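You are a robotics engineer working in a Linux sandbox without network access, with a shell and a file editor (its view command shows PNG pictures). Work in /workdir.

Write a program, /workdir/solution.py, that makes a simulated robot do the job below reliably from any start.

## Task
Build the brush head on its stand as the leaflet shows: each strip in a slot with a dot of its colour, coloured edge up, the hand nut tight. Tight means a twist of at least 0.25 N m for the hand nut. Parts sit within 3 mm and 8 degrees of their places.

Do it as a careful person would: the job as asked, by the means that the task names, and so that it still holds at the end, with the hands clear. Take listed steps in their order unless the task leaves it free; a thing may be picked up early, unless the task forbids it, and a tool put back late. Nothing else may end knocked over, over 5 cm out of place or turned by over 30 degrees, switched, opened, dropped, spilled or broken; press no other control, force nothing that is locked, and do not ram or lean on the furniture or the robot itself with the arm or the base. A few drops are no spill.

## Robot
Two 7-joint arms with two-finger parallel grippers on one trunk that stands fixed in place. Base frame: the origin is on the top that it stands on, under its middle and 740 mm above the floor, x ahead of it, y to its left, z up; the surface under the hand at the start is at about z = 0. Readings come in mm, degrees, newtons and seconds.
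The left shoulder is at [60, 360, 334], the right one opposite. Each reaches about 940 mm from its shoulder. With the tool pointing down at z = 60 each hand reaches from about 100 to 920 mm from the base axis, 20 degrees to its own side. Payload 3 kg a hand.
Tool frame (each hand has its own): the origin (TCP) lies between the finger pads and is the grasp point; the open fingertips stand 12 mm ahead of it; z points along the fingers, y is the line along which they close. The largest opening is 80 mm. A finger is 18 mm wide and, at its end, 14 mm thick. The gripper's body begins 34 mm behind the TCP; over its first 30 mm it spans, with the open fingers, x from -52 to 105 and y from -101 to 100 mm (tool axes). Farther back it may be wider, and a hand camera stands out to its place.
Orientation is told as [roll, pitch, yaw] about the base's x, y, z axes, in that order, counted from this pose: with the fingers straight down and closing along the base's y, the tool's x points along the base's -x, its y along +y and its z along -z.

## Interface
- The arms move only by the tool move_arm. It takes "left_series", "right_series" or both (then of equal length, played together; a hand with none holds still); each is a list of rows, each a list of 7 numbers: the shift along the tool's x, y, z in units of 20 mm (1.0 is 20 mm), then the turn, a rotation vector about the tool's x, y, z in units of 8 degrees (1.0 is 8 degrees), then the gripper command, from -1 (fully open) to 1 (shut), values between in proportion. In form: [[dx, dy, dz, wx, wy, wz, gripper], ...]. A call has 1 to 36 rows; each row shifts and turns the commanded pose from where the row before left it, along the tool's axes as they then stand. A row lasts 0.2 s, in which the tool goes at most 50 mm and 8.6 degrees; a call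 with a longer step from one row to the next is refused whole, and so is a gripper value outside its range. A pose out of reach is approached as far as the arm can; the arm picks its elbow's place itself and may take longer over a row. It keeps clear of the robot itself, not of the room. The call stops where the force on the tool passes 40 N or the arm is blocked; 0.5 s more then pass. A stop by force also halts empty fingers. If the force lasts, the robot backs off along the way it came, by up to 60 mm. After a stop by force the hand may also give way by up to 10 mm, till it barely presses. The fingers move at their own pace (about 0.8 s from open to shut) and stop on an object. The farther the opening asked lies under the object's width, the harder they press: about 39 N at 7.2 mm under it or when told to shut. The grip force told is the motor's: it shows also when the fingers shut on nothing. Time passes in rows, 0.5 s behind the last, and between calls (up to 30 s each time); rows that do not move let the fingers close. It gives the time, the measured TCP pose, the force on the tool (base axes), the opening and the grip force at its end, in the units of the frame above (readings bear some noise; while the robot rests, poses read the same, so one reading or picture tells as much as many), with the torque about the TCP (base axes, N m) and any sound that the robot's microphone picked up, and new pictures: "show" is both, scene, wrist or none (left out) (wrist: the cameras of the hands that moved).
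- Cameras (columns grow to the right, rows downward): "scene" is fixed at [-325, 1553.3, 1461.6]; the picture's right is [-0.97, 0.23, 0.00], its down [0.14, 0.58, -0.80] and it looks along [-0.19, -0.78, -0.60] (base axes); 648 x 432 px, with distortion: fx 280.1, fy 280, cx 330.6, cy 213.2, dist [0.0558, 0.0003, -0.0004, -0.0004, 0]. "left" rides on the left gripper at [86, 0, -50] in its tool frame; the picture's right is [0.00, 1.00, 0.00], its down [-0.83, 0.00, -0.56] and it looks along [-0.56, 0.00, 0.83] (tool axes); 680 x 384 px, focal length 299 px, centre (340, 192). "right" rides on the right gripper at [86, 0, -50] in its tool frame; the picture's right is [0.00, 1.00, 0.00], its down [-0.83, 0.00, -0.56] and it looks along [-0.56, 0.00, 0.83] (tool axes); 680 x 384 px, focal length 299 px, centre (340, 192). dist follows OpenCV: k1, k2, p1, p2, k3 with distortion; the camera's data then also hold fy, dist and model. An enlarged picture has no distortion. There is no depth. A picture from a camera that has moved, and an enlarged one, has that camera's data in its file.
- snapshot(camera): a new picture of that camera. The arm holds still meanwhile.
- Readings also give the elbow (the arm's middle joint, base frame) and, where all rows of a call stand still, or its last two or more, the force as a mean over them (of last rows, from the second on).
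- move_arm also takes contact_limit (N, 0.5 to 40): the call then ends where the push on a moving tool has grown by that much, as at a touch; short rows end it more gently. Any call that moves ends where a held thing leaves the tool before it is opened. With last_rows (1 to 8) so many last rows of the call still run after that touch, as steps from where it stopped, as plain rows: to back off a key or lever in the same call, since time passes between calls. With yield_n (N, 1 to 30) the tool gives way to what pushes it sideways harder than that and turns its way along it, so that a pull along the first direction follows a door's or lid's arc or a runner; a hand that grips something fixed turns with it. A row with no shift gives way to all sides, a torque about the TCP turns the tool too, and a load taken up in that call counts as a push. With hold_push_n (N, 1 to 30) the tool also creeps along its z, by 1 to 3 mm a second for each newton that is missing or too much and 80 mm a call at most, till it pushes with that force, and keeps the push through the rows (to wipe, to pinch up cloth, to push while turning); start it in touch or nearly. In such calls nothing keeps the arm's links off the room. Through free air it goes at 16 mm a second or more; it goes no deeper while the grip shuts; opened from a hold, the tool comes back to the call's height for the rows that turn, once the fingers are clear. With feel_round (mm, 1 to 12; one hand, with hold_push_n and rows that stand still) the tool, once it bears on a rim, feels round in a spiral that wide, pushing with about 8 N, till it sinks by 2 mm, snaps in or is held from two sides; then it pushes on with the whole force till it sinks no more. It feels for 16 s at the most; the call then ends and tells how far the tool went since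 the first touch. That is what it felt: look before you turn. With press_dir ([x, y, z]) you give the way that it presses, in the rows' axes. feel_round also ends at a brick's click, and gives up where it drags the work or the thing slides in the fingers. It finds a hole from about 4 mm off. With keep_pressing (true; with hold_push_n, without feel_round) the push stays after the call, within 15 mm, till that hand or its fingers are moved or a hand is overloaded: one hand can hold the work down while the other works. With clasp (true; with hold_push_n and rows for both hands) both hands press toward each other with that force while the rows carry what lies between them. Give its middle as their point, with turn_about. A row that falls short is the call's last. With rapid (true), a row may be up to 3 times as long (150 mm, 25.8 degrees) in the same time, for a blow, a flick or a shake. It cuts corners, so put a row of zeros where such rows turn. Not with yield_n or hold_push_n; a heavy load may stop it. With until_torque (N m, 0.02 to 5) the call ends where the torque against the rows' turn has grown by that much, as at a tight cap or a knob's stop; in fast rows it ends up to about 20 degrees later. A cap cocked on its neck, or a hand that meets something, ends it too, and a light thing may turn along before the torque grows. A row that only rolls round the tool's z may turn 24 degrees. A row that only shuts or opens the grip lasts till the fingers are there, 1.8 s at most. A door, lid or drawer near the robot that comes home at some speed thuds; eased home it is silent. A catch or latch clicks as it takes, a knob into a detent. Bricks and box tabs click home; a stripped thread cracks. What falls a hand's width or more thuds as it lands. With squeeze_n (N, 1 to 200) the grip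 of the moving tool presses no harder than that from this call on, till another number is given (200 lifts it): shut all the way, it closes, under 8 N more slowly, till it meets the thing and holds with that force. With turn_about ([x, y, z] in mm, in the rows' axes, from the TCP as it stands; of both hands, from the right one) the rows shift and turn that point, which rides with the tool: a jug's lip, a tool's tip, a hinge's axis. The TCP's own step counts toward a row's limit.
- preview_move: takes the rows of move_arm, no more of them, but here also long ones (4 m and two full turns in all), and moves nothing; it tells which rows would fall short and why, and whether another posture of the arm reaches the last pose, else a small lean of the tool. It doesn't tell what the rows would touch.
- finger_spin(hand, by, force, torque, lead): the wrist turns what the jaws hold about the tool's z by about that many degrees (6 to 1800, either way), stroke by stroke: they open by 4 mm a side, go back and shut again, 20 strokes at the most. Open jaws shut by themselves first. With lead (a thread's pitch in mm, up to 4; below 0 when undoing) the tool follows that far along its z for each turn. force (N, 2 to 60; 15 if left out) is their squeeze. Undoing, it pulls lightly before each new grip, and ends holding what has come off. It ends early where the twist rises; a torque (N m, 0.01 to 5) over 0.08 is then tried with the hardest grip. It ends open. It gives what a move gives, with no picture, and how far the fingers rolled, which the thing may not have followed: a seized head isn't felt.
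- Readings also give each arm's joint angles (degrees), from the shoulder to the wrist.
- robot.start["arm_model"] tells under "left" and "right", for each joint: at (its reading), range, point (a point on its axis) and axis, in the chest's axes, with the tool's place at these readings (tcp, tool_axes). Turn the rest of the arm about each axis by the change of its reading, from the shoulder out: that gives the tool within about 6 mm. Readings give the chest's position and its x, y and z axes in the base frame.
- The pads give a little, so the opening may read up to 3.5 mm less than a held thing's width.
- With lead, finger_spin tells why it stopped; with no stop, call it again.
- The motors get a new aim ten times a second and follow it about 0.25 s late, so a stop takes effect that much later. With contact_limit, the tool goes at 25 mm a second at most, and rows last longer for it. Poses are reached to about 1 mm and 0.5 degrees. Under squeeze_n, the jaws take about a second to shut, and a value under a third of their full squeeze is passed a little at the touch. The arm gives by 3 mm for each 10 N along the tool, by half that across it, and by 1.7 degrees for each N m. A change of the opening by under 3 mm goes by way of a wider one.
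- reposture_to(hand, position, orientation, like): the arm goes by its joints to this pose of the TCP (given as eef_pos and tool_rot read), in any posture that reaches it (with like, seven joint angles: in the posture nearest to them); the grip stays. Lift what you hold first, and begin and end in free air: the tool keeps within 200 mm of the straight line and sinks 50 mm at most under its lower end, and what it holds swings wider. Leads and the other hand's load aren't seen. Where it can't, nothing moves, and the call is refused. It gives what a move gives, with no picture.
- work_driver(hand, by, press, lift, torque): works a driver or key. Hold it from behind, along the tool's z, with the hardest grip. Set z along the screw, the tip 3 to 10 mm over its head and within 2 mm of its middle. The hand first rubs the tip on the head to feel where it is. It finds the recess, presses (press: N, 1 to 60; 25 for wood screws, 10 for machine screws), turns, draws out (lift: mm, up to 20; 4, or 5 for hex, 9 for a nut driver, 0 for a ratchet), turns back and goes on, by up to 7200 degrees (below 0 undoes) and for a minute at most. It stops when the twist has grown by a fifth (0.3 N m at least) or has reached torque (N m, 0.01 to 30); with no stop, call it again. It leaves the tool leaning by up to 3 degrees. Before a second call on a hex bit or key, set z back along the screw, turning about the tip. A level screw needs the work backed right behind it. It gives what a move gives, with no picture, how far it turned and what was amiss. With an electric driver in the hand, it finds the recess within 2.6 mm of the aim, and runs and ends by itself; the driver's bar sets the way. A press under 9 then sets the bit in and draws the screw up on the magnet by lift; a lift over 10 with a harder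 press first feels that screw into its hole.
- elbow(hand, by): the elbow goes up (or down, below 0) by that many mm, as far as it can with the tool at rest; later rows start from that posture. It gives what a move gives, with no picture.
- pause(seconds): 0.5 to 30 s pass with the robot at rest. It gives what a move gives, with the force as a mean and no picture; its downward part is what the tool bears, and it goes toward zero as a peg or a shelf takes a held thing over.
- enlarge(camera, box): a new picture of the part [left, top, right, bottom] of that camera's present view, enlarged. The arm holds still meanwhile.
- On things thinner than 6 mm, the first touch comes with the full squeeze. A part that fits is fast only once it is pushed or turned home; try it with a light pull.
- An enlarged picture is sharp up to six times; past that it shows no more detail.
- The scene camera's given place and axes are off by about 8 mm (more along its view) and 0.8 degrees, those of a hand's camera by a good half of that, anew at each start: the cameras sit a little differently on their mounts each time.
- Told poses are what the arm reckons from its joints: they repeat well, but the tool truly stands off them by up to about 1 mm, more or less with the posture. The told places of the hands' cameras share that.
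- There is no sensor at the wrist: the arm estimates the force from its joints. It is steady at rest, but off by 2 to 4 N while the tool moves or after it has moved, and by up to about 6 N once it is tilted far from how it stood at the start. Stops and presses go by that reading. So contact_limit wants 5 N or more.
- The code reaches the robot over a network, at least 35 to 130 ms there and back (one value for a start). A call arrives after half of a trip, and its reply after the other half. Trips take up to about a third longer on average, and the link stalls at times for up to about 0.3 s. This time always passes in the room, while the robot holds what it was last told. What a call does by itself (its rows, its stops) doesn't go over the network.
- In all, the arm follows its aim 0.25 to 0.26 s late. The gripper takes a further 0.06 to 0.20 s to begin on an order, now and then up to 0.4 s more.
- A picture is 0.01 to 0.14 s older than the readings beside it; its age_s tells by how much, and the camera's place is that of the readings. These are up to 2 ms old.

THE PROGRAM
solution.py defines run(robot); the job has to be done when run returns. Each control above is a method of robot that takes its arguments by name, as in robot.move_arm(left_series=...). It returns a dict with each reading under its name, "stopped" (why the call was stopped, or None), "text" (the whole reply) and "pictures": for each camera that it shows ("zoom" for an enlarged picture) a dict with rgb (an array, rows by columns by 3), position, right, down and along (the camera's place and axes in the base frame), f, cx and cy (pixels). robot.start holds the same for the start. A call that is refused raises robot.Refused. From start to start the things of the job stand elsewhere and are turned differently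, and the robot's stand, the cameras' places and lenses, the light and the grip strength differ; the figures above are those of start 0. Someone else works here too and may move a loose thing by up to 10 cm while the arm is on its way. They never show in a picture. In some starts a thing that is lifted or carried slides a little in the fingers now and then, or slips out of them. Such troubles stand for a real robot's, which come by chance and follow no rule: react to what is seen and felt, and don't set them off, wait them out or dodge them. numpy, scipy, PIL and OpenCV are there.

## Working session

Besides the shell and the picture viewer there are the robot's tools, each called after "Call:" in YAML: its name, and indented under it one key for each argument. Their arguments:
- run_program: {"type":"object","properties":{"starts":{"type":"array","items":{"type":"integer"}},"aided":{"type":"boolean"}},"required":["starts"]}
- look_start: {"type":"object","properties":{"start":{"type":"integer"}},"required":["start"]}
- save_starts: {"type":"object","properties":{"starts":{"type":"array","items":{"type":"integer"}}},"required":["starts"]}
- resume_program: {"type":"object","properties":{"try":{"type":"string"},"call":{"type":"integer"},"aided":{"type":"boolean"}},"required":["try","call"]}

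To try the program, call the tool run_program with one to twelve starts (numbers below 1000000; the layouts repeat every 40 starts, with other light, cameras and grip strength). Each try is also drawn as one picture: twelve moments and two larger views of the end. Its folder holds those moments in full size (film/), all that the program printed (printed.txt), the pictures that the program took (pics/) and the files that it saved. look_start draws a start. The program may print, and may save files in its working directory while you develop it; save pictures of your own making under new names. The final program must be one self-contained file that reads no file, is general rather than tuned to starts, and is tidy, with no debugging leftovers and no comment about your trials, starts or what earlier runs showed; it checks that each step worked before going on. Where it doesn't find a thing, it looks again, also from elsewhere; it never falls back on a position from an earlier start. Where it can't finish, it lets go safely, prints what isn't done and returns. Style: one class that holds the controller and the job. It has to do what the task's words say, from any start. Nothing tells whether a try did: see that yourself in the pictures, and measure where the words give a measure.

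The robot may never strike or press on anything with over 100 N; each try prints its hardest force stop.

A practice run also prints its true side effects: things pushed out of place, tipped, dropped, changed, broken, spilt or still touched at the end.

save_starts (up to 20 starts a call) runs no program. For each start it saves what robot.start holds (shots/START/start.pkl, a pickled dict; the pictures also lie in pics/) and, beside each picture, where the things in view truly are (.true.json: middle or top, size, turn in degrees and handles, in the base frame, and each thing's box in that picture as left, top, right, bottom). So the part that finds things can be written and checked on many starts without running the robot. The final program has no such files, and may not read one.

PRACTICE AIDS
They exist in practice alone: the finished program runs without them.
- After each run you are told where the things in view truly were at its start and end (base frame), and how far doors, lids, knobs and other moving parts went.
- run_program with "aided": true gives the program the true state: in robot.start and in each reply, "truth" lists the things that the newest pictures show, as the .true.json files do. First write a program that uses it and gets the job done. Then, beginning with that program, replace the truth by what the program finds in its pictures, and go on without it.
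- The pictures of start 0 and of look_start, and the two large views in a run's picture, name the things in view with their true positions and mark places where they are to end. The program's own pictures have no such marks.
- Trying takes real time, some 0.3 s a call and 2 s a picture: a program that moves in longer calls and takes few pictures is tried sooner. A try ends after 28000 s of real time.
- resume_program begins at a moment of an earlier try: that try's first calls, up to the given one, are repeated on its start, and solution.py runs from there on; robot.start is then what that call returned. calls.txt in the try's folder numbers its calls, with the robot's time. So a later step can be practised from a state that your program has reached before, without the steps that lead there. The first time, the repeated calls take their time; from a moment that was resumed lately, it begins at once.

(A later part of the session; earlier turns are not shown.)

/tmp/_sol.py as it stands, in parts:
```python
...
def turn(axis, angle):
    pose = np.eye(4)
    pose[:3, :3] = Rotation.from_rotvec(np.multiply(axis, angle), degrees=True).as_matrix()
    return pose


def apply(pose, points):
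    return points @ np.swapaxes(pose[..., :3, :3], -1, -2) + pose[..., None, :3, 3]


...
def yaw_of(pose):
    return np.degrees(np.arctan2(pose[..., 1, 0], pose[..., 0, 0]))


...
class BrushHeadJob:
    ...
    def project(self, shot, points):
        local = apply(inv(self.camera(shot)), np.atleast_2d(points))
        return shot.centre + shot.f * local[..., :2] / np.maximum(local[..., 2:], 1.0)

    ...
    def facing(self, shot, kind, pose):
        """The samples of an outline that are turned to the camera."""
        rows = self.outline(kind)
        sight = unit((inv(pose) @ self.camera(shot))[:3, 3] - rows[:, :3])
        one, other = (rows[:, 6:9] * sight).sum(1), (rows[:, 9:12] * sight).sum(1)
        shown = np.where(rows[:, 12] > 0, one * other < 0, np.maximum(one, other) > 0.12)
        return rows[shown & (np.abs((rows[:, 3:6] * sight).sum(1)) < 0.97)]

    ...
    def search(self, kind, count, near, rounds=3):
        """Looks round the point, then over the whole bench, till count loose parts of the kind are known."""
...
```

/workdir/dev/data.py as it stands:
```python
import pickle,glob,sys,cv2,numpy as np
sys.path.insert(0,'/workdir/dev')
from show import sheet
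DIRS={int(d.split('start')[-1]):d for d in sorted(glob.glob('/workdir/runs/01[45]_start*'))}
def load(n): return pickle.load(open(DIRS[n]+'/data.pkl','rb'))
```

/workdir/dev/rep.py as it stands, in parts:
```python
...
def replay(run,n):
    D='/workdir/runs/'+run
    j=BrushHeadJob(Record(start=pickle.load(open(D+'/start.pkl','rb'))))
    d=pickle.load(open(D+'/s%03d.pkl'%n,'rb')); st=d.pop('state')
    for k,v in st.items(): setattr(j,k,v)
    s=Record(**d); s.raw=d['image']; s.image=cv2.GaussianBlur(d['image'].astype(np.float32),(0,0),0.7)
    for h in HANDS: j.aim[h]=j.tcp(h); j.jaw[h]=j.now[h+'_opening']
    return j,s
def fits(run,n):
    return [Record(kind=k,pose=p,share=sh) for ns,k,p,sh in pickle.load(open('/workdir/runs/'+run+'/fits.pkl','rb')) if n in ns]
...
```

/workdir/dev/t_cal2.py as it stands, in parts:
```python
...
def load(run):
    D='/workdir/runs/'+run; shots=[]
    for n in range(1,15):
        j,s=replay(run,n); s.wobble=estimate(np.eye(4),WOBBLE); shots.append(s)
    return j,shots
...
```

```bash
cd /workdir; F='fit \[|< look_in_hand|> lower_onto|1.80 ->|> pick'; for a in "1 750 830" "13 190 290" "23 260 380" "9 700 850"; do set -- $a; echo "== $1"; awk -v a=$2 -v b=$3 '$1>=a && $1<=b' runs/020_start$1/log.txt | grep -E "$F" | sed -E 's/ +\([0-9.]+s\)$//; s/  +/ /g; s/\[ /[/g; s/\. /  /g; s/  +/ /g' | cut -c1-150 | head -22; done
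```

```text
== 1
 750.2 604 fit [120] <ring [365 95.8 132.6] t0 y-31 s0.96/81> d [-0.5 0.8 0.4 0.2 -0.1 -0.5] err [-0 -0.2 0.6] t0
 750.2 604 > pick <washer [249.5 139.7 22 ] t0 y-60 s1.00/64> <way right c17 [249.5 139.7 28.5] lean0 yaw0>
 756.0 610 fit [121] <washer [250.4 139.9 21.4] t1 y-60 s0.87/81> d [0.3 0.9 -0.6 0.5 -0.7 -0.5] err [0.4 -0.1 -0.6] t0
 756.0 610 fit [121] <washer [250 139.9 22 ] t0 y-62 s0.87/81> d [0 -0 0 0 -0 -2.1] err [-0 -0.1 0 ] t0
 764.5 618 fit [122] <washer [250.6 140.1 209.4] t0 y-62 s0.96/72> d [0.5 1 0.2 0.2 0.2 0 ] err [0.6 0.1 0.4] t0
 764.5 618 < look_in_hand -> True [1 0 -6.2 0.2 0.1 -62.8]
 770.9 624 fit [123, 124] <stand [365.1 95.3 12.2] t0 y0 s0.76/84> d [0.2 0.2 0.1 -0 0.2 0.1] err [0.1 0.3 0.2] t0
 770.9 625 fit [125] <washer [331.2 111.7 223.6] t1 y90 s0.95/73> d [0.4 0.2 0.2 -0.1 -0.5 -0 ] err [-0.8 0.7 0.6] t0
 770.9 625 < look_in_hand -> True [1.4 -0.2 -6 -0.2 -0.3 -62.8]
 770.9 625 > lower_onto [365.5 95.1 142.2]
 775.9 628 = move right [366.7 94.3 154.8] 1.80 -> False ([367.1, 94.8, 166.2], [1.5, 0.1, 1.1])
 779.5 633 fit [126, 127] <stand [365.7 95.2 12.3] t0 y0 s0.75/83> d [0.6 -0 0.1 0 -0.2 -0.1] err [0.7 0.2 0.3] t0
 779.5 634 fit [128] <washer [330.9 111.3 224.1] t2 y90 s0.91/73> d [-0.1 0.1 -0.1 0.9 -0.5 -0 ] err [-0.1 0.3 0.1] t1
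 779.5 634 < look_in_hand -> True [1.5 -0.1 -6.1 0.4 -1.3 -62.8]
 779.5 634 > lower_onto [365.7 95.9 142.3]
 784.8 637 = move right [366.8 95.2 155 ] 1.80 -> False ([366.1, 95.6, 165.6], [-0.8, -1.2, 0.1])
 788.3 642 fit [129, 130] <stand [365.8 95.4 12.3] t0 y-0 s0.79/84> d [0 0.2 0 0 0 -0 ] err [0.8 0.4 0.3] t0
 788.3 643 fit [131] <washer [331.4 112.3 224.6] t1 y90 s0.91/75> d [0.3 -0.4 -0.2 -0.1 0 -0.1] err [-0.6 1.3 0.6] t1
 788.3 643 < look_in_hand -> True [1.2 -0.5 -6.3 0.4 -1.2 -62.9]
 788.3 643 > lower_onto [365.8 94.4 142.3]
 793.8 646 = move right [366.5 93.4 155.1] 1.80 -> False ([367.3, 94.5, 166.2], [-1.1, 0.2, -0.2])
 797.5 651 fit [132, 133] <stand [365.7 95.1 13.3] t0 y0 s0.72/96> d [-0.1 -0.3 1 -0 0.2 0.1] err [0.7 0.1 1.3] t0
== 13
 196.5 132 fit [31] <ring [365.7 193.9 49.7] t0 y-152 s0.88/56> d [0.4 0.4 0.2 0.2 -0.1 -2.3] err [0.7 -1.1 -0.3] t0
 196.5 132 > pick <flange [197.1 4.6 12.5] t18 y127 s0.99/78> <way right c15 [194.2 4.6 21.7] lean18 yaw165>
 209.4 139 fit [32] <flange [197.3 5 13.3] t18 y124 s0.97/80> d [0.1 -0.5 0.7 0.2 0.3 -3.1] err [1.3 0 1.3] t17
 209.4 139 fit [32] <flange [193.8 6.5 4 ] t0 y126 s0.31/64> d [0 0.1 0 -0 -0 0.1] err [-2.2 1.5 -8 ] t17
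 218.8 147 fit [33] <flange [196.6 4.9 206.2] t17 y124 s0.96/78> d [0.2 -0.3 -0.3 0.6 0.3 -0.2] err [0.6 -0.1 1.2] t17
 218.8 147 < look_in_hand -> True [-0.2 -0.4 -9.9 0.6 0.2 -40.6]
 225.1 153 fit [34, 35] <stand [364.9 195.1 11.8] t0 y-0 s0.81/194> d [-0.9 0.7 0.3 0.1 -0.1 -0 ] err [-0.1 0.1 -0.2] t0
 225.1 154 fit [36] <flange [400.5 183.2 219.9] t1 y-60 s0.97/80> d [0.4 0.2 0.1 0.2 -0.5 -0.2] err [-0.5 0.2 0.9] t0
 225.1 154 < look_in_hand -> True [0.3 -0.5 -9.8 0.7 -0.4 -40.8]
 225.1 154 > lower_onto [364.9 195.1 61.8]
 233.1 157 = move right [364.9 195.7 145.6] 1.80 -> True ([364.8, 195.6, 146.7], [-0.4, -0.3, -1.8])
 240.3 163 fit [37] <flange [365 194.9 62.1] t0 y-57 s0.52/51> d [0.2 -0 0.3 0.3 0 2.8] err [-0 -0.1 0.1] t0
 240.3 163 fit [37] <flange [364.4 195.2 64.2] t1 y-60 s0.98/52> d [0.4 0.2 -2 0.4 0.6 -0.1] err [-0.6 0.2 2.2] t0
 245.2 166 fit [38] <flange [365.5 194.6 62.8] t1 y-64 s0.87/55> d [0.8 0.3 1 0.3 1.1 -3.6] err [0.5 -0.4 0.8] t0
 245.2 166 > pick <hub [350.3 449.9 37.4] t0 y-0 s1.00/216> <way left c16 [350.3 449.9 52 ] lean12 yaw15>
 255.6 173 fit [39] <hub [350.2 450 37.6] t0 y-0 s0.97/237> d [-0.1 0.1 0.1 -0.1 -0.3 -0 ] err [0.2 -0 0.6] t0
 255.6 173 fit [39] <hub [350.1 450 37.6] t0 y-0 s0.97/240> d [-0.2 -0 0.6 0 -0 0 ] err [0.1 -0 0.6] t0
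 265.6 181 fit [40] <hub [349.6 449.5 199.8] t0 y0 s0.97/214> d [0.1 -0.4 -0 0 -0.1 0.1] err [-0.4 -0.5 0.8] t0
 265.6 181 < look_in_hand -> True [3.2 -0.4 -14.6 1.5 -11.9 -14.8]
 269.7 187 fit [41, 42] <stand [365.6 194.7 11.5] t0 y0 s0.88/122> d [0.7 -0.5 -0.3 -0 -0 0 ] err [0.6 -0.3 -0.5] t0
 269.7 188 fit [43] <hub [409.8 207.2 227.5] t0 y0 s0.96/214> d [0.5 0 0 0 -0 -0 ] err [-0.2 -0.8 0.5] t0
 269.7 188 < look_in_hand -> True [3.7 -0.5 -14.5 1.6 -11.9 -14.8]
== 23
 260.0 182 fit [39] <flange [340.2 149.7 16.9] t2 y-0 s1.00/64> d [-0.1 -0.1 1 -4 -0.6 -0 ] err [-0.8 0.7 0.9] t0
 260.0 182 fit [39] <flange [340.3 149.4 14.9] t2 y117 s0.94/64> d [0.7 0.2 4 -1.3 -10.5 -3.2] err [-0.7 0.4 -1.1] t0
 260.0 182 fit [39] <flange [340.3 149.4 15.2] t2 y-177 s0.98/64> d [-0.3 -0.2 4.1 -2.4 -8.6 2.9] err [-0.7 0.4 -0.8] t0
 260.0 182 fit [39] <flange [340.2 149.7 17.3] t2 y122 s1.00/64> d [0.8 0.2 0.2 3.9 -25.5 -0.2] err [-0.8 0.7 1.3] t0
 260.0 182 fit [39] <flange [340.3 149.4 14.9] t2 y64 s0.94/64> d [-0.1 0.8 4 6.1 -11.1 3 ] err [-0.7 0.4 -1.1] t0
 260.0 182 fit [39] <flange [340.2 149.7 17.4] t2 y149 s1.00/64> d [0.7 -0.2 0.3 -7.7 -24.6 -0.3] err [-0.8 0.7 1.4] t0
 260.0 182 fit [39] <flange [340.2 149.7 17 ] t2 y-180 s1.00/64> d [1.5 -0 0.1 -2.1 -23.2 0 ] err [-0.8 0.7 1 ] t0
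 260.0 182 fit [39] <flange [340.3 149.4 15 ] t2 y3 s0.97/64> d [-0.1 0.6 4 1.7 -9.1 3.1] err [-0.7 0.4 -1 ] t0
 260.0 182 fit [39] <flange [340.2 149.5 16.1] t0 y1 s1.00/64> d [0 0.1 0.1 0 -0 1.3] err [-0.8 0.5 0.1] t0
 260.0 182 > pick <flange [385.6 665.7 16 ] t0 y0 s0.98/64> <way left c16 [385.6 665.7 27.2] lean12 yaw60>
 268.5 188 fit [40] <flange [385.1 665.7 17.8] t1 y0 s0.98/74> d [-0.5 -0 1.8 -0.5 0.3 0.1] err [-1.9 -0.3 1.8] t0
 268.5 188 fit [40] <flange [385.5 666.1 16.3] t0 y1 s0.86/74> d [0.1 -0.1 0.3 0 -0 0.6] err [-1.5 0.1 0.3] t0
 277.6 196 fit [41] <flange [384.5 666.6 202.6] t0 y1 s0.98/70> d [-0.2 0.8 -0.5 0.5 -0.1 0.9] err [-1.5 -0.4 0.6] t0
 277.6 196 < look_in_hand -> True [2.9 0.6 -11.5 6.4 -10.9 -58.8]
 281.4 202 fit [42, 43] <stand [364.9 395.2 11.8] t0 y0 s0.63/192> d [-0.2 2.3 -0.8 0.5 -0 0.1] err [-0.1 0.2 -0.2] t0
 281.4 203 fit [44] <flange [414.4 392.7 218.6] t0 y-60 s0.97/72> d [-0.3 -0.8 0.1 -0.1 0.1 -0.1] err [-1.6 0.7 0.6] t0
 281.4 203 < look_in_hand -> True [2.1 0.4 -11.6 6.3 -10.8 -58.9]
 281.4 203 > lower_onto [364.8 394.9 61.8]
 288.8 206 = move left [365.2 394.5 147.7] 1.80 -> False ([366.2, 394.6, 154.2], [-0.8, -0.3, 1.1])
 292.6 211 fit [45, 46] <stand [363.7 395.2 12 ] t0 y0 s0.79/190> d [-1.1 0 0.2 -0 0.3 -0 ] err [-1.3 0.2 0 ] t0
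 292.6 212 fit [47] <flange [414.7 392.7 218.2] t0 y-59 s0.94/70> d [0 0.3 0.1 0 0 0.6] err [-1.3 0.7 1.2] t0
 292.6 212 < look_in_hand -> True [2.3 0.5 -11.4 6.3 -10.9 -58.4]
== 9
 703.2 542 fit [104] <ring [174.7 -93.1 209.7] t0 y2 s0.92/72> d [-0.4 0.1 0.7 0.3 -0.1 -0.6] err [-0.3 -0.1 0.7] t180
 703.2 542 < look_in_hand -> True [-0.1 -0.4 -5.8 0.4 0.2 91.4]
 707.9 548 fit [105, 106] <stand [314.7 145.4 11.6] t0 y0 s0.77/103> d [-0.3 0.2 0.3 -0 0.2 -0.1] err [-0.3 0.4 -0.4] t0
 707.9 549 fit [107] <ring [283 127.8 223.2] t0 y-62 s0.92/71> d [0 -0 -0 0 0.2 -1.9] err [-0 -0.2 1.2] t180
 707.9 549 < look_in_hand -> True [-0.1 -0.4 -5.8 0.3 0.3 89.4]
 707.9 549 > lower_onto [314.8 145.3 131.6]
 715.4 552 = move left [315 145 145.5] 1.80 -> True ([315.3, 145.2, 146.2], [2.0, 0.5, 0.8])
 721.2 558 fit [108] <ring [314 144.7 132.4] t1 y-60 s1.00/79> d [0.1 -1 0.7 0.9 0.3 -0.3] err [-1 -0.3 0.4] t180
 721.2 558 > pick <washer [200.1 190.3 22 ] t0 y-59 s1.00/64> <way right c16 [200.1 190.3 28.5] lean0 yaw1>
 731.1 565 fit [109] <washer [200.2 190.1 21.5] t1 y-60 s0.88/80> d [0.2 -0 -0.5 1.3 -0.6 -0.7] err [0.2 0.1 -0.5] t0
 731.1 565 fit [109] <washer [199.7 190.1 22.1] t0 y-63 s0.87/81> d [-0 -0.1 0.1 0 -0 -2.5] err [-0.3 0.1 0.1] t0
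 740.1 573 fit [110] <washer [200 189.2 208.7] t0 y-63 s0.87/74> d [0.2 0.4 -0.1 0.3 0.4 -0 ] err [0 0.2 0.7] t0
 740.1 573 < look_in_hand -> True [-0 -0 -6.5 0.5 0.3 -63.1]
 744.5 579 fit [111, 112] <stand [314.2 145.1 11.6] t0 y0 s0.81/74> d [-0.4 -0.2 -0 0 0.1 -0 ] err [-0.8 0.1 -0.4] t0
 744.5 580 fit [113] <washer [352.1 147.7 222.5] t0 y-60 s0.92/73> d [0.4 0.2 -0.2 0.4 -0.3 -0 ] err [0.1 -0.3 -0.5] t0
 744.5 580 < look_in_hand -> True [0.4 -0.3 -6.7 0.6 -0.2 -63.1]
 744.5 580 > lower_onto [314.6 145 141.6]
 750.4 583 = move right [314.2 145.3 154.3] 1.80 -> False ([314.7, 145.4, 159.0], [3.1, -0.4, 0.6])
 753.8 588 fit [114, 115] <stand [314 145.2 11.4] t0 y0 s0.81/75> d [-0.2 0.1 -0.2 -0 0 0 ] err [-1 0.2 -0.6] t0
 753.8 589 fit [116] <washer [351.6 147.7 223.6] t1 y-60 s0.90/74> d [-0.1 0.1 -0.3 0.1 -0.3 0 ] err [0.6 -0.3 -0.4] t0
 753.8 589 < look_in_hand -> True [0.5 -0.1 -7 0.6 -0.5 -63.1]
 753.8 589 > lower_onto [314.8 144.4 141.4]
```

```bash
cd /workdir; awk '$1>=797 && $1<=1030' runs/020_start1/log.txt | grep -E "fit .*<stand|1.80 ->" | sed -E 's/ +\([0-9.]+s\)$//; s/  +/ /g; s/\[ /[/g; s/\. /  /g; s/  +/ /g; s/d \[[^]]*\]//' | cut -c1-130 | head -40; cd dev; python3 rep.py 020_start1 123 124 125 020_start9 111 112 113
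```

```text
 797.5 651 fit [132, 133] <stan t0 y0 s0.72/96> d [-0.1 -0.3 1 -0 0.2 0.1] err [0.7 0.1 1.3] t0
 802.9 655 = move right [365.8 94.2 156.5] 1.80 -> False ([365.7, 95.6, 165.6], [-0.4, -0.4, -0.1])
 806.5 660 fit [135, 136] <stan t0 y0 s0.71/96> d [0.1 -0.6 0.7 -0 0.1 0.1] err [0.7 -0.4 2 ] t0
 811.8 664 = move right [368.1 93.9 157.3] 1.80 -> False ([369.1, 94.5, 166.4], [-0.9, 0.3, 1.7])
 815.3 669 fit [138, 139] <stan t0 y0 s0.69/96> d [0.1 -0.3 0.7 -0.1 0.1 -0 ] err [0.8 -0.8 2.7] t0
 820.8 673 = move right [367.5 95.4 158 ] 1.80 -> False ([368.9, 95.4, 166.4], [1.6, -1.3, 1.3])
 824.3 678 fit [141, 142] <stan t1 y0 s0.66/96> d [0 0.1 0.4 -0 0.1 -0 ] err [0.8 -0.7 3.1] t0
 829.9 682 = move right [367.5 92.3 158.3] 1.80 -> False ([369.2, 92.2, 166.2], [-1.9, -1.1, 1.2])
 833.5 687 fit [144, 145] <stan t1 y0 s0.64/96> d [-0.1 -0.3 0.6 -0 0.1 0.1] err [0.7 -1 3.7] t0
 838.8 691 = move right [366.9 94.7 159 ] 1.80 -> False ([369.0, 93.9, 166.2], [1.3, -0.8, 1.8])
 842.4 696 fit [147, 148] <stan t1 y0 s0.67/84> d [-0 -0.1 -0.1 -0 -0 -0 ] err [0.7 -1.1 3.6] t0
 848.0 700 = move right [368.6 94.1 159.1] 1.80 -> False ([371.0, 93.3, 166.1], [0.7, -1.2, 0.7])
 886.8 733 fit [154, 155] <stan t1 y-0 s0.51/74> d [-0.7 0.4 -3.4 0.7 -0.1 -0.4] err [-0 -0.6 0.2] t0
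 892.2 737 = move left [366 92.5 155.3] 1.80 -> False ([366.6, 92.1, 171.4], [-1.7, -0.4, 2.2])
 895.7 742 fit [157, 158] <stan t1 y-0 s0.49/78> d [0 -0 -0.3 0 -0 0 ] err [-0 -0.6 -0.1] t0
 900.8 746 = move left [366.6 93.4 154.9] 1.80 -> False ([367.5, 93.6, 171.7], [-1.6, 1.6, 0.0])
 904.1 751 fit [160, 161] <stan t1 y-0 s0.46/89> d [-0 -0.1 0.3 0 0 0 ] err [-0 -0.7 0.2] t0
 909.3 755 = move left [365.2 92.4 155.2] 1.80 -> False ([365.8, 93.3, 171.0], [-1.1, -0.7, 1.8])
 912.6 760 fit [163, 164] <stan t1 y-0 s0.49/76> d [0.1 0.2 -0.1 -0 -0 -0 ] err [0 -0.5 0.1] t0
 918.6 768 fit [167, 168] <stan t1 y-0 s0.55/58> d [-0.5 -0.1 -0.1 0 -0 -0.1] err [-0.4 -0.6 0 ] t0
 924.0 772 = move left [367.6 91.2 156.5] 1.80 -> False ([368.0, 91.4, 171.3], [-3.0, -1.1, 2.3])
 927.4 777 fit [170, 171] <stan t1 y-0 s0.57/58> d [0.1 0 0.2 -0 -0 0 ] err [-0.3 -0.6 0.3] t0
 932.4 781 = move left [368.4 89.4 156.7] 1.80 -> False ([368.8, 90.0, 171.5], [-1.5, -0.6, 1.7])
 935.7 786 fit [173, 174] <stan t0 y0 s0.65/70> d [0.4 -0.5 1.2 -0.2 -0.2 0.3] err [0.1 -1.1 1.4] t0
 940.9 790 = move left [368.6 92.4 157.8] 1.80 -> False ([368.9, 93.6, 171.3], [-1.4, -0.9, 1.2])
 944.4 795 fit [176, 177] <stan t0 y1 s0.65/58> d [0.2 -0.5 0.1 -0.1 -0.1 0.8] err [0.3 -1.5 1.5] t0
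 949.7 799 = move left [369.6 90.3 157.9] 1.80 -> False ([370.4, 91.6, 171.3], [-2.6, -0.3, 1.8])
 953.2 804 fit [179, 180] <stan t0 y1 s0.68/58> d [0.1 -0.1 0.1 -0 -0 0.1] err [0.4 -1.6 1.7] t0
 958.8 808 = move left [368 90.1 158 ] 1.80 -> False ([368.7, 92.2, 171.6], [-1.0, -3.3, 1.3])
1000.4 842 fit [186, 187] <stan t1 y-0 s0.53/83> d [-0.3 1.1 -1.1 0.5 0 -1.2] err [0.1 -0.6 0.6] t0
1005.7 846 = move left [365.6 93.1 155.3] 1.80 -> False ([365.3, 93.2, 171.7], [0.1, 0.3, 0.7])
1009.0 851 fit [189, 190] <stan t1 y-0 s0.56/80> d [-0 0.1 -0.2 -0.1 -0.1 0 ] err [0 -0.5 0.4] t0
1014.0 855 = move left [364.9 92.8 155.1] 1.80 -> False ([364.6, 92.8, 172.1], [-0.2, -1.0, 1.1])
1017.3 860 fit [192, 193] <stan t0 y-0 s0.58/81> d [-0 0.1 -0 -0.1 -0.1 0 ] err [0 -0.4 0.3] t0
1023.8 864 = move left [365.5 94.8 155.1] 1.80 -> True ([364.9, 94.6, 154.8], [0.6, -0.1, 1.3])
```

View /workdir/pics/m1.png

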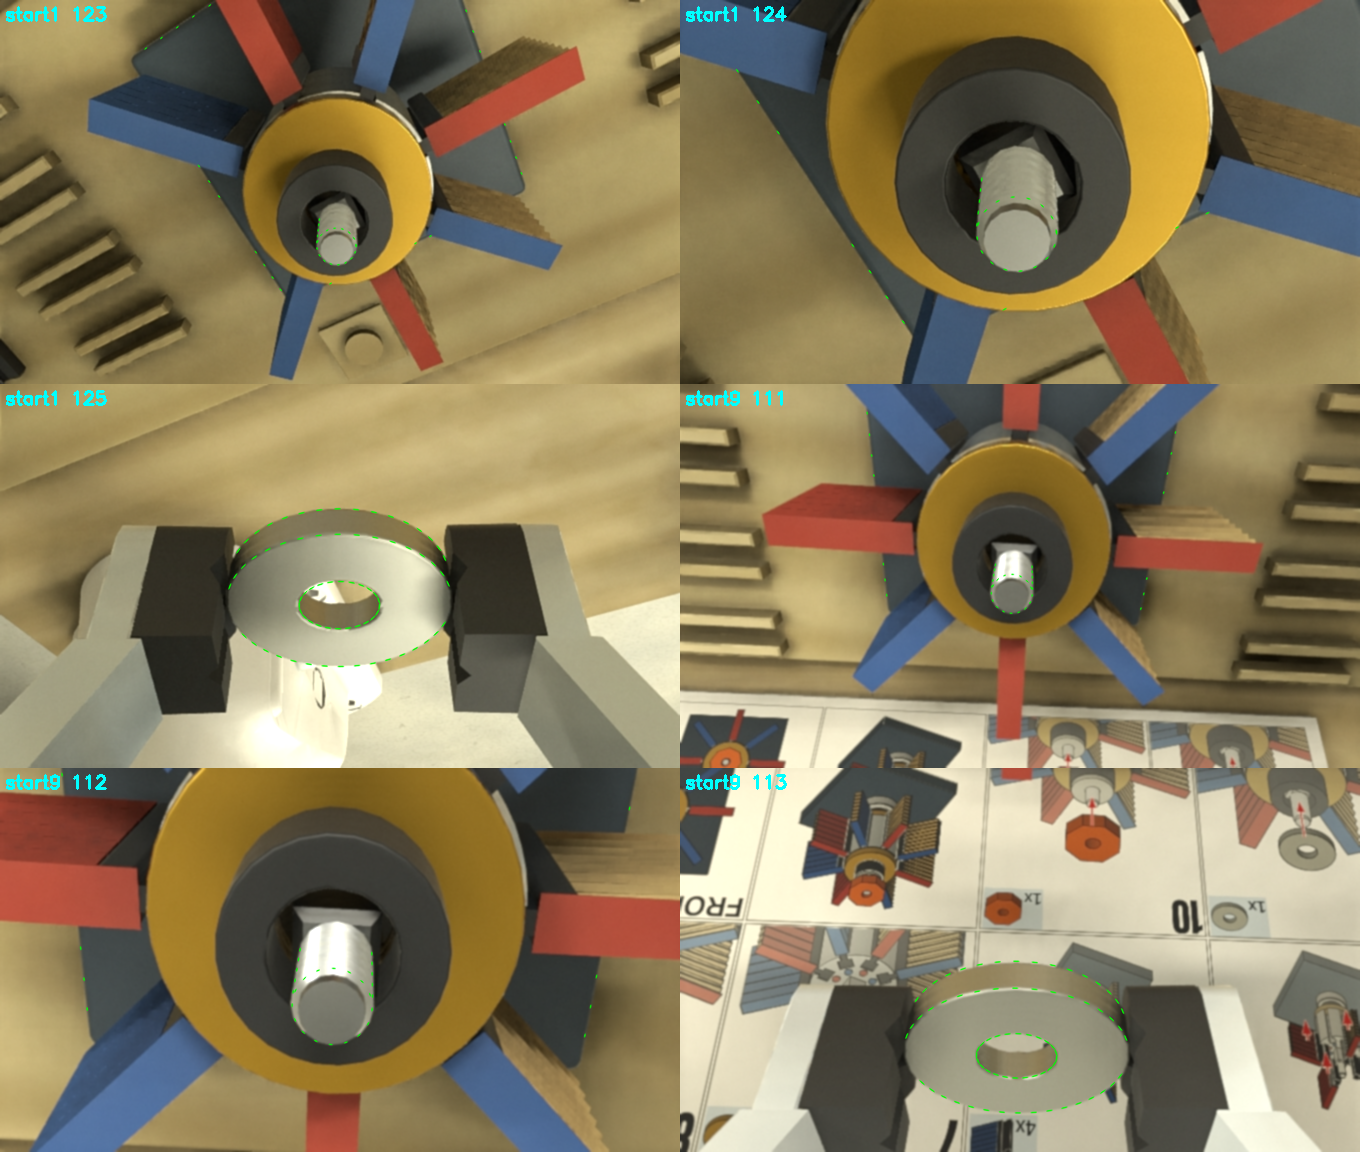

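```bash
cd /workdir; for a in "13 269 400" "23 288 450"; do set -- $a; echo "== $1"; awk -v a=$2 -v b=$3 '$1>=a && $1<=b' runs/020_start$1/log.txt | grep -E "fit \[[0-9]+, |fit .* (19|2)[0-9.]+ ?\] t|1.80 ->|3.50 ->" | sed -E 's/ +\([0-9.]+s\)$//; s/  +/ /g; s/\[ /[/g; s/\. /  /g; s/  +/ /g; s/ d \[[^]]*\]//' | cut -c1-130 | head -34; done; grep -h -A3 "> calibrate" runs/020_start23/log.txt | head -3; grep -c go_look runs/020_start23/log.txt; awk '$1<=100' runs/020_start23/log.txt | grep go_look | cut -c1-110
```

```text
== 13
 269.7 187 fit [41, 42] <stand [365.6 194.7 11.5] t0 y0 s0.88/122> err [0.6 -0.3 -0.5] t0
 269.7 188 fit [43] <hub [409.8 207.2 227.5] t0 y0 s0.96/214> err [-0.2 -0.8 0.5] t0
 277.2 191 = move left [364.7 195 171.5] 1.80 -> False ([365.2, 194.9, 177.5], [-0.9, 1.9, -1.5])
 280.9 196 fit [44, 45] <stand [365.5 194.7 11.6] t0 y-0 s0.88/122> err [0.5 -0.3 -0.4] t0
 280.9 197 fit [46] <hub [410.9 207.6 227.6] t0 y0 s0.96/214> err [-0.1 -0.4 0.6] t0
 287.7 200 = move left [365.8 194.9 171.7] 1.80 -> False ([366.6, 195.2, 182.3], [-1.7, -0.3, -0.3])
 291.4 205 fit [47, 48] <stand [365.7 194.6 11.8] t0 y0 s0.90/122> err [0.7 -0.4 -0.2] t0
 291.4 206 fit [49] <hub [411.3 207.5 227.3] t0 y0 s0.96/214> err [0.3 -0.5 1.3] t0
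 298.8 209 = move left [364.1 194.8 171.4] 1.80 -> False ([365.6, 195.5, 177.6], [0.0, 2.1, -1.5])
 302.5 214 fit [50, 51] <stand [365.8 194.8 11.7] t0 y-0 s0.89/121> err [0.8 -0.2 -0.3] t0
 302.5 215 fit [52] <hub [412.7 207.6 227.8] t0 y0 s0.97/214> err [0.7 -0.4 0.8] t0
 307.8 218 = move left [365.2 195.9 171.6] 1.80 -> False ([368.0, 196.6, 198.6], [-0.9, 0.9, -1.7])
 311.1 223 fit [53, 54] <stand [365.8 194.8 11.7] t0 y-0 s0.89/121> err [0.8 -0.2 -0.3] t0
 311.1 224 fit [55] <hub [413 208.1 227.8] t0 y0 s0.97/214> err [-0 0.1 0.8] t0
 316.4 227 = move left [365.1 193.9 171.7] 1.80 -> False ([367.9, 194.3, 198.5], [-1.0, -0.2, -3.3])
 319.7 232 fit [56, 57] <stand [365.8 194.8 11.7] t0 y-0 s0.89/121> err [0.8 -0.2 -0.3] t0
 319.7 233 fit [58] <hub [412.8 207.9 228.2] t0 y0 s0.96/215> err [0.8 -0.1 1.2] t0
 324.7 236 = move left [366.5 195 171.3] 1.80 -> False ([369.3, 195.7, 198.7], [-1.7, 0.6, -2.7])
 328.0 241 fit [59, 60] <stand [365.6 194.6 11.8] t0 y-0 s0.86/121> err [0.6 -0.4 -0.2] t0
 328.0 242 fit [61] <hub [413.6 207.9 227.6] t0 y0 s0.97/215> err [0.6 -0.1 0.6] t0
 333.2 245 = move left [363.4 195 171.6] 1.80 -> False ([366.5, 195.8, 198.1], [-0.7, 0.2, -1.7])
 336.5 250 fit [62, 63] <stand [365.6 194.6 11.8] t0 y-0 s0.88/121> err [0.6 -0.4 -0.2] t0
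 336.5 251 fit [64] <hub [413.9 208.2 227.7] t0 y0 s0.96/215> err [-0.1 -0.8 0.7] t0
 341.6 254 = move left [365.7 196 171.3] 1.80 -> False ([369.7, 196.9, 198.7], [-1.1, 0.5, -1.3])
 344.9 259 fit [65, 66] <stand [365.7 194.8 11.5] t0 y-0 s0.90/122> err [0.7 -0.2 -0.5] t0
 344.9 260 fit [67] <hub [414.5 208.4 227.6] t0 y0 s0.97/215> err [0.5 -0.6 0.6] t0
 350.1 263 = move left [366 194 171.8] 1.80 -> False ([370.3, 195.0, 198.7], [-0.8, 0.6, -1.8])
 366.3 275 fit [69] <hub [166.3 -44.9 25.8] t0 y30 s0.91/231> err [0.3 -0.9 0.8] t0
 366.3 275 fit [69] <hub [166.3 -44.9 25.8] t0 y120 s0.91/231> err [0.3 -0.9 0.8] t0
 366.3 275 fit [69] <hub [166.3 -44.9 25.8] t0 y-105 s0.97/231> err [0.3 -0.9 0.8] t0
 366.3 275 fit [69] <hub [166.3 -44.9 25.8] t0 y30 s0.91/231> err [0.3 -0.9 0.8] t0
 366.3 275 fit [69] <hub [166.3 -44.9 25.8] t0 y75 s0.98/231> err [0.3 -0.9 0.8] t0
 366.3 275 fit [69] <hub [166.3 -44.9 25.8] t0 y-60 s0.91/231> err [0.3 -0.9 0.8] t0
 366.3 275 fit [69] <hub [166.3 -45 25.7] t0 y75 s0.97/238> err [0.3 -1 0.7] t0
== 23
 288.8 206 = move left [365.2 394.5 147.7] 1.80 -> False ([366.2, 394.6, 154.2], [-0.8, -0.3, 1.1])
 292.6 211 fit [45, 46] <stand [363.7 395.2 12 ] t0 y0 s0.79/190> err [-1.3 0.2 0 ] t0
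 292.6 212 fit [47] <flange [414.7 392.7 218.2] t0 y-59 s0.94/70> err [-1.3 0.7 1.2] t0
 300.0 215 = move left [364.5 393.8 147.8] 1.80 -> False ([366.0, 394.1, 154.5], [-2.9, 0.6, 2.6])
 303.8 220 fit [48, 49] <stand [363.3 395 11.9] t0 y0 s0.77/191> err [-1.7 -0 -0.1] t0
 303.8 221 fit [50] <flange [415 392.6 217.7] t0 y-59 s0.98/72> err [-2 0.6 0.7] t0
 311.4 224 = move left [363.9 395.1 147.8] 1.80 -> False ([365.5, 394.8, 153.6], [-1.7, 0.4, 2.8])
 315.3 229 fit [51, 52] <stand [363.6 394.7 11.9] t0 y0 s0.87/196> err [-1.4 -0.3 -0.1] t0
 315.3 230 fit [53] <flange [415.7 392.9 218.2] t0 y-59 s0.99/71> err [-1.3 -0.1 1.2] t0
 322.6 233 = move left [364.9 395.3 147.8] 1.80 -> False ([367.1, 395.6, 154.5], [-1.1, -0.3, 2.6])
 326.3 238 fit [54, 55] <stand [363.5 394.7 11.9] t0 y0 s0.84/197> err [-1.5 -0.3 -0.1] t0
 326.3 239 fit [56] <flange [415.7 392.5 218.4] t0 y-59 s0.99/72> err [-1.3 0.5 1.4] t0
 333.9 242 = move left [363.2 394.2 147.6] 1.80 -> False ([365.7, 394.5, 154.1], [-2.6, 1.5, 2.5])
 337.9 247 fit [57, 58] <stand [363.7 394.9 11.9] t0 y0 s0.85/197> err [-1.3 -0.1 -0.1] t0
 337.9 248 fit [59] <flange [416.3 392.5 218.6] t1 y-60 s0.98/72> err [-1.7 0.5 1.6] t0
 345.3 251 = move left [364.8 393.4 147.6] 1.80 -> False ([367.7, 393.6, 154.9], [-1.1, 1.1, 1.7])
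 349.0 256 fit [60, 61] <stand [363.5 394.8 11.9] t0 y0 s0.83/196> err [-1.5 -0.2 -0.1] t0
 349.0 257 fit [62] <flange [416.7 392.6 218.5] t0 y-60 s0.96/72> err [-1.3 0.6 1.5] t0
 356.7 260 = move left [363.5 396.2 147.8] 1.80 -> False ([367.1, 395.9, 154.7], [-2.9, 1.3, 1.6])
 360.6 265 fit [63, 64] <stand [363.4 394.9 11.9] t0 y0 s0.81/196> err [-1.6 -0.1 -0.1] t0
 360.6 266 fit [65] <flange [417.2 392.3 218.6] t0 y-61 s0.98/72> err [-1.8 0.3 0.6] t0
 365.5 269 = move left [365.6 394.8 147.9] 1.80 -> False ([369.4, 394.8, 174.6], [-3.1, -0.6, 2.7])
 368.9 274 fit [66, 67] <stand [363.6 394.7 11.9] t0 y0 s0.81/196> err [-1.4 -0.3 -0.1] t0
 368.9 275 fit [68] <flange [417.6 392.3 219.2] t0 y-61 s0.98/72> err [-1.4 0.3 1.2] t0
 376.5 278 = move left [363.9 393.8 147.8] 1.80 -> False ([368.1, 393.4, 154.9], [-2.2, 2.0, 1.7])
 392.4 290 fit [70] <flange [377.6 638.5 18.1] t2 y-62 s0.98/68> err [-1.4 -0.5 2.1] t0
 415.4 305 fit [72] <flange [342.3 149.1 204.2] t1 y2 s0.94/78> err [0.3 0.1 1.2] t0
 419.5 311 fit [73, 74] <stand [365.1 394.4 11.9] t0 y0 s0.85/173> err [0.1 -0.6 -0.1] t0
 419.5 312 fit [75] <flange [339.9 352.8 218.5] t1 y-1 s0.94/78> err [0.9 -0.2 1.5] t1
 425.5 315 = move right [364.4 393.9 147.3] 1.80 -> False ([364.6, 394.3, 175.7], [-1.9, 0.1, -0.6])
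 429.0 320 fit [76, 77] <stand [364.8 394.4 12 ] t0 y0 s0.91/172> err [-0.2 -0.6 -0 ] t0
 429.0 321 fit [78] <flange [342.4 355.1 220.2] t5 y-0 s0.18/71> err [-0.6 -2.9 4.2] t1
 429.0 321 fit [78] <flange [343.2 358.1 217.4] t1 y3 s0.95/66> err [0.2 0.1 1.4] t1
 429.0 321 fit [78] <flange [343.5 358.8 218.1] t1 y-2 s0.93/65> err [0.5 0.8 2.1] t1
  13.9   12   > calibrate (<shot 1>,<shot 2>)
  16.4   13      = swing left [-44.  -12.7   0.  130.8  -0.   87.6  -0. ] [331.9 622.9 328.3] -> True  (0.0s)
  16.4   13     = enter <way left c0 [331.9 622.9 328.3] lean26 yaw44> -> True  (0.0s)
25
   7.9    7    = go_look (right) [290. -30.   0.] 480 0.00 0.00 -> right  (0.0s)
  13.9   11    = go_look (left) [290. 380.   0.] 480 0.00 0.00 -> left  (0.1s)
  17.1   14    = go_look (left) [292. 584.  12.] 400 0 0 -> left  (0.1s)
  19.6   17    = go_look (left) [342. 464.  12.] 290 25 0 -> left  (0.1s)
  22.3   20    = go_look (left) [342. 464.  12.] 290 0 -75 -> left  (0.1s)
  25.9   23    = go_look (left) [342. 464.  12.] 290 0 75 -> left  (0.1s)
  32.7   26    = go_look (left) [342. 464.  12.] 290 15 -170 -> left  (0.1s)
  38.5   29    = go_look (left) [272. 394.  12.] 380 0 0 -> left  (0.1s)
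  45.1   33    = go_look (right) [292. 204.  12.] 400 0 0 -> right  (0.1s)
  48.1   36    = go_look (right) [342. 324.  12.] 290 25 0 -> right  (0.1s)
  51.5   39    = go_look (right) [342. 324.  12.] 290 0 75 -> right  (0.1s)
  56.4   42    = go_look (right) [342. 324.  12.] 290 0 -75 -> right  (0.1s)
  63.6   45    = go_look (right) [342. 324.  12.] 290 15 170 -> right  (0.1s)
  68.6   48    = go_look (right) [272. 394.  12.] 380 0 0 -> right  (0.1s)
  78.4   52    = go_look (left,right) [249.1 439.3  22. ] 290 -> left  (0.2s)
  83.0   55    = go_look (left,right) [484. 488.  56.] 290 -> left  (0.1s)
  87.7   59    = go_look (left,right) [184. 674.  56.] 290 -> left  (0.1s)
  92.0   62    = go_look (left,right) [386. 670.  14.] 290 -> left  (0.1s)
  95.2   65    = go_look (left,right) [168. 456.  14.] 290 -> left  (0.2s)
```

```bash
cd /workdir/dev; cat > t_bias.py <<'E'
from rep import *
import re,glob
np.set_printoptions(precision=2,suppress=True,linewidth=200)
R={}
for f in sorted(sum([glob.glob('/workdir/runs/%s*/log.txt'%a) for a in sys.argv[1:]],[])):
    L=open(f).read().split('\n'); run=f.split('/')[-2]; first=False
    for i,l in enumerate(L):
        if '> mount_held' in l: first=True
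        if '> lower_onto' in l and first:
            first=False
            F=[m for m in (re.search(r'fit \[([\d, ]+)\] <(\w+) .*err \[(.*?)\]',x) for x in L[i-9:i]) if m]
            if len(F)<2 or F[-2].group(2) not in('stand','hub'): continue
            n=int(F[-1].group(1)); d=pickle.load(open('/workdir/runs/%s/s%03d.pkl'%(run,n),'rb')); T=d['tool']
            Rz=turn(Z,-yaw_of(T))[:3,:3]
            e=[np.array(m.group(3).split(),float) for m in F[-2:]]
            ok=[x for x in L[i:i+14] if '< lower_onto' in x][0].split('->')[1].strip()[0]=='T'
            R.setdefault(F[-1].group(2),[]).append([*Rz@e[0],*Rz@e[1],*Rz@(e[1]-e[0]),ok])
for k,v in R.items():
    v=np.array(v); print(k,len(v),'target',v[:,:3].mean(0),'held',v[:,3:6].mean(0),'diff',v[:,6:9].mean(0),'sd',v[:,6:9].std(0),'ok',v[:,9].mean().round(2))
E
python3 t_bias.py 018 020
```

```text
ring 26 target [ 0.22 -0.06  0.04] held [0.38 0.12 0.98] diff [0.16 0.18 0.94] sd [0.44 0.43 0.54] ok 0.92
flange 28 target [ 0.26 -0.15 -0.09] held [ 0.78 -0.16  1.08] diff [ 0.51 -0.01  1.18] sd [0.54 0.34 0.36] ok 0.86
hub 16 target [ 0.43 -0.04 -0.22] held [1.05 0.09 0.17] diff [0.62 0.13 0.39] sd [2.16 0.43 1.79] ok 0.94
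red 55 target [ 0.11 -0.    0.51] held [-1.11  0.08  0.31] diff [-1.22  0.08 -0.2 ] sd [0.47 0.47 0.39] ok 0.95
blue 41 target [ 0.1  -0.12  0.52] held [-0.92 -0.23  0.1 ] diff [-1.03 -0.11 -0.42] sd [0.55 0.38 0.36] ok 0.88
washer 14 target [ 0.1  -0.14  0.04] held [-0.47  0.12  0.25] diff [-0.57  0.26  0.21] sd [0.69 0.41 0.76] ok 0.43
```

```bash
cd /workdir/dev; cat lib.py | sed -n 1,60p; python3 - <<'E'
from rep import *
ims=[]
for run,n,box in (('020_start1',125,(210,110,470,300)),('020_start9',113,(210,180,470,370)),('020_start9',112,(250,110,420,300)),('020_start1',124,(250,110,420,300))):
    j,s=replay(run,n); F=fits(run,n)[-1:]
    if F[0].kind!='stand': j.held=None
    k=4 if F[0].kind=='stand' else 2.6
    im=cv2.resize(s.raw,None,fx=k,fy=k,interpolation=cv2.INTER_CUBIC)[...,::-1].copy()
    rows=j.facing(s,F[0].kind,F[0].pose)
    for p in j.project(s,apply(F[0].pose,rows[:,:3])): cv2.circle(im,tuple(((p+0.5)*k-0.5).round().astype(int)),1,(0,255,0),-1)
    x0,y0,x1,y1=(np.array(box)*k).astype(int); im=im[y0:y1,x0:x1]; ims.append(cv2.copyMakeBorder(im,0,max(0,(500 if k<3 else 760)-im.shape[0]),0,max(0,680-im.shape[1]),0)[:, :680])
cv2.imwrite('/workdir/pics/m1.png',np.vstack([np.hstack(ims[:2]),np.hstack(ims[2:])]))
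E
```

```text
import glob,sys,pickle,time
sys.path.insert(0,'/workdir/dev')
from data import *
_src='\n'.join(open(f).read() for f in sorted(glob.glob('/workdir/src/*.py')))
open('/tmp/_sol.py','w').write(_src)
exec(compile(_src,'/tmp/_sol.py','exec'))
np.set_printoptions(precision=2,suppress=True,linewidth=170)
KIND={'end flange':'flange','hand nut':'nut','slotted hub':'hub','spacer ring':'ring','thick washer':'washer','red brush strip':'red','blue brush strip':'blue','dressing stand':'stand'}
def job(d):
    j=BrushHeadJob(Record(start=d['start']))
    shots=[];last=None
    for s in d['shots']:
        r=Record(**s); r.raw=s['image']; r.image=cv2.GaussianBlur(s['image'].astype(np.float32),(0,0),0.7)
        r.wobble=last.wobble if last is not None and np.allclose(last.told,r.told,atol=0.02) else estimate(np.eye(4),WOBBLE)
        shots.append(r); last=r
    return j,shots
def true(d,kind): return [t for t in d['truth'] if KIND.get(t['name'])==kind]
def overlay(j,shot,parts,k=2,gain=1.0,all=False):
    im=cv2.resize(np.clip(shot.image*gain,0,255).astype(np.uint8),None,fx=k,fy=k,interpolation=cv2.INTER_CUBIC)
    for p in parts:
        rows=j.facing(shot,p.kind,p.pose) if all else j.visible(shot,p)
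        if not len(rows): continue
        px,n,sc=j.trace(shot,p.pose,rows); px=(px+0.5)*k-0.5; t=n[:,::-1]*[1,-1]*max(1,0.4*sc*k)
        for a,b in zip(px-t,px+t): cv2.line(im,tuple(np.round(a*16).astype(int)),tuple(np.round(b*16).astype(int)),(0,255,0),1,cv2.LINE_AA,4)
    return im
def vec(p): return np.array([*p[:3,3],*Rotation.from_matrix(p[:3,:3]).as_rotvec(degrees=True)])
```

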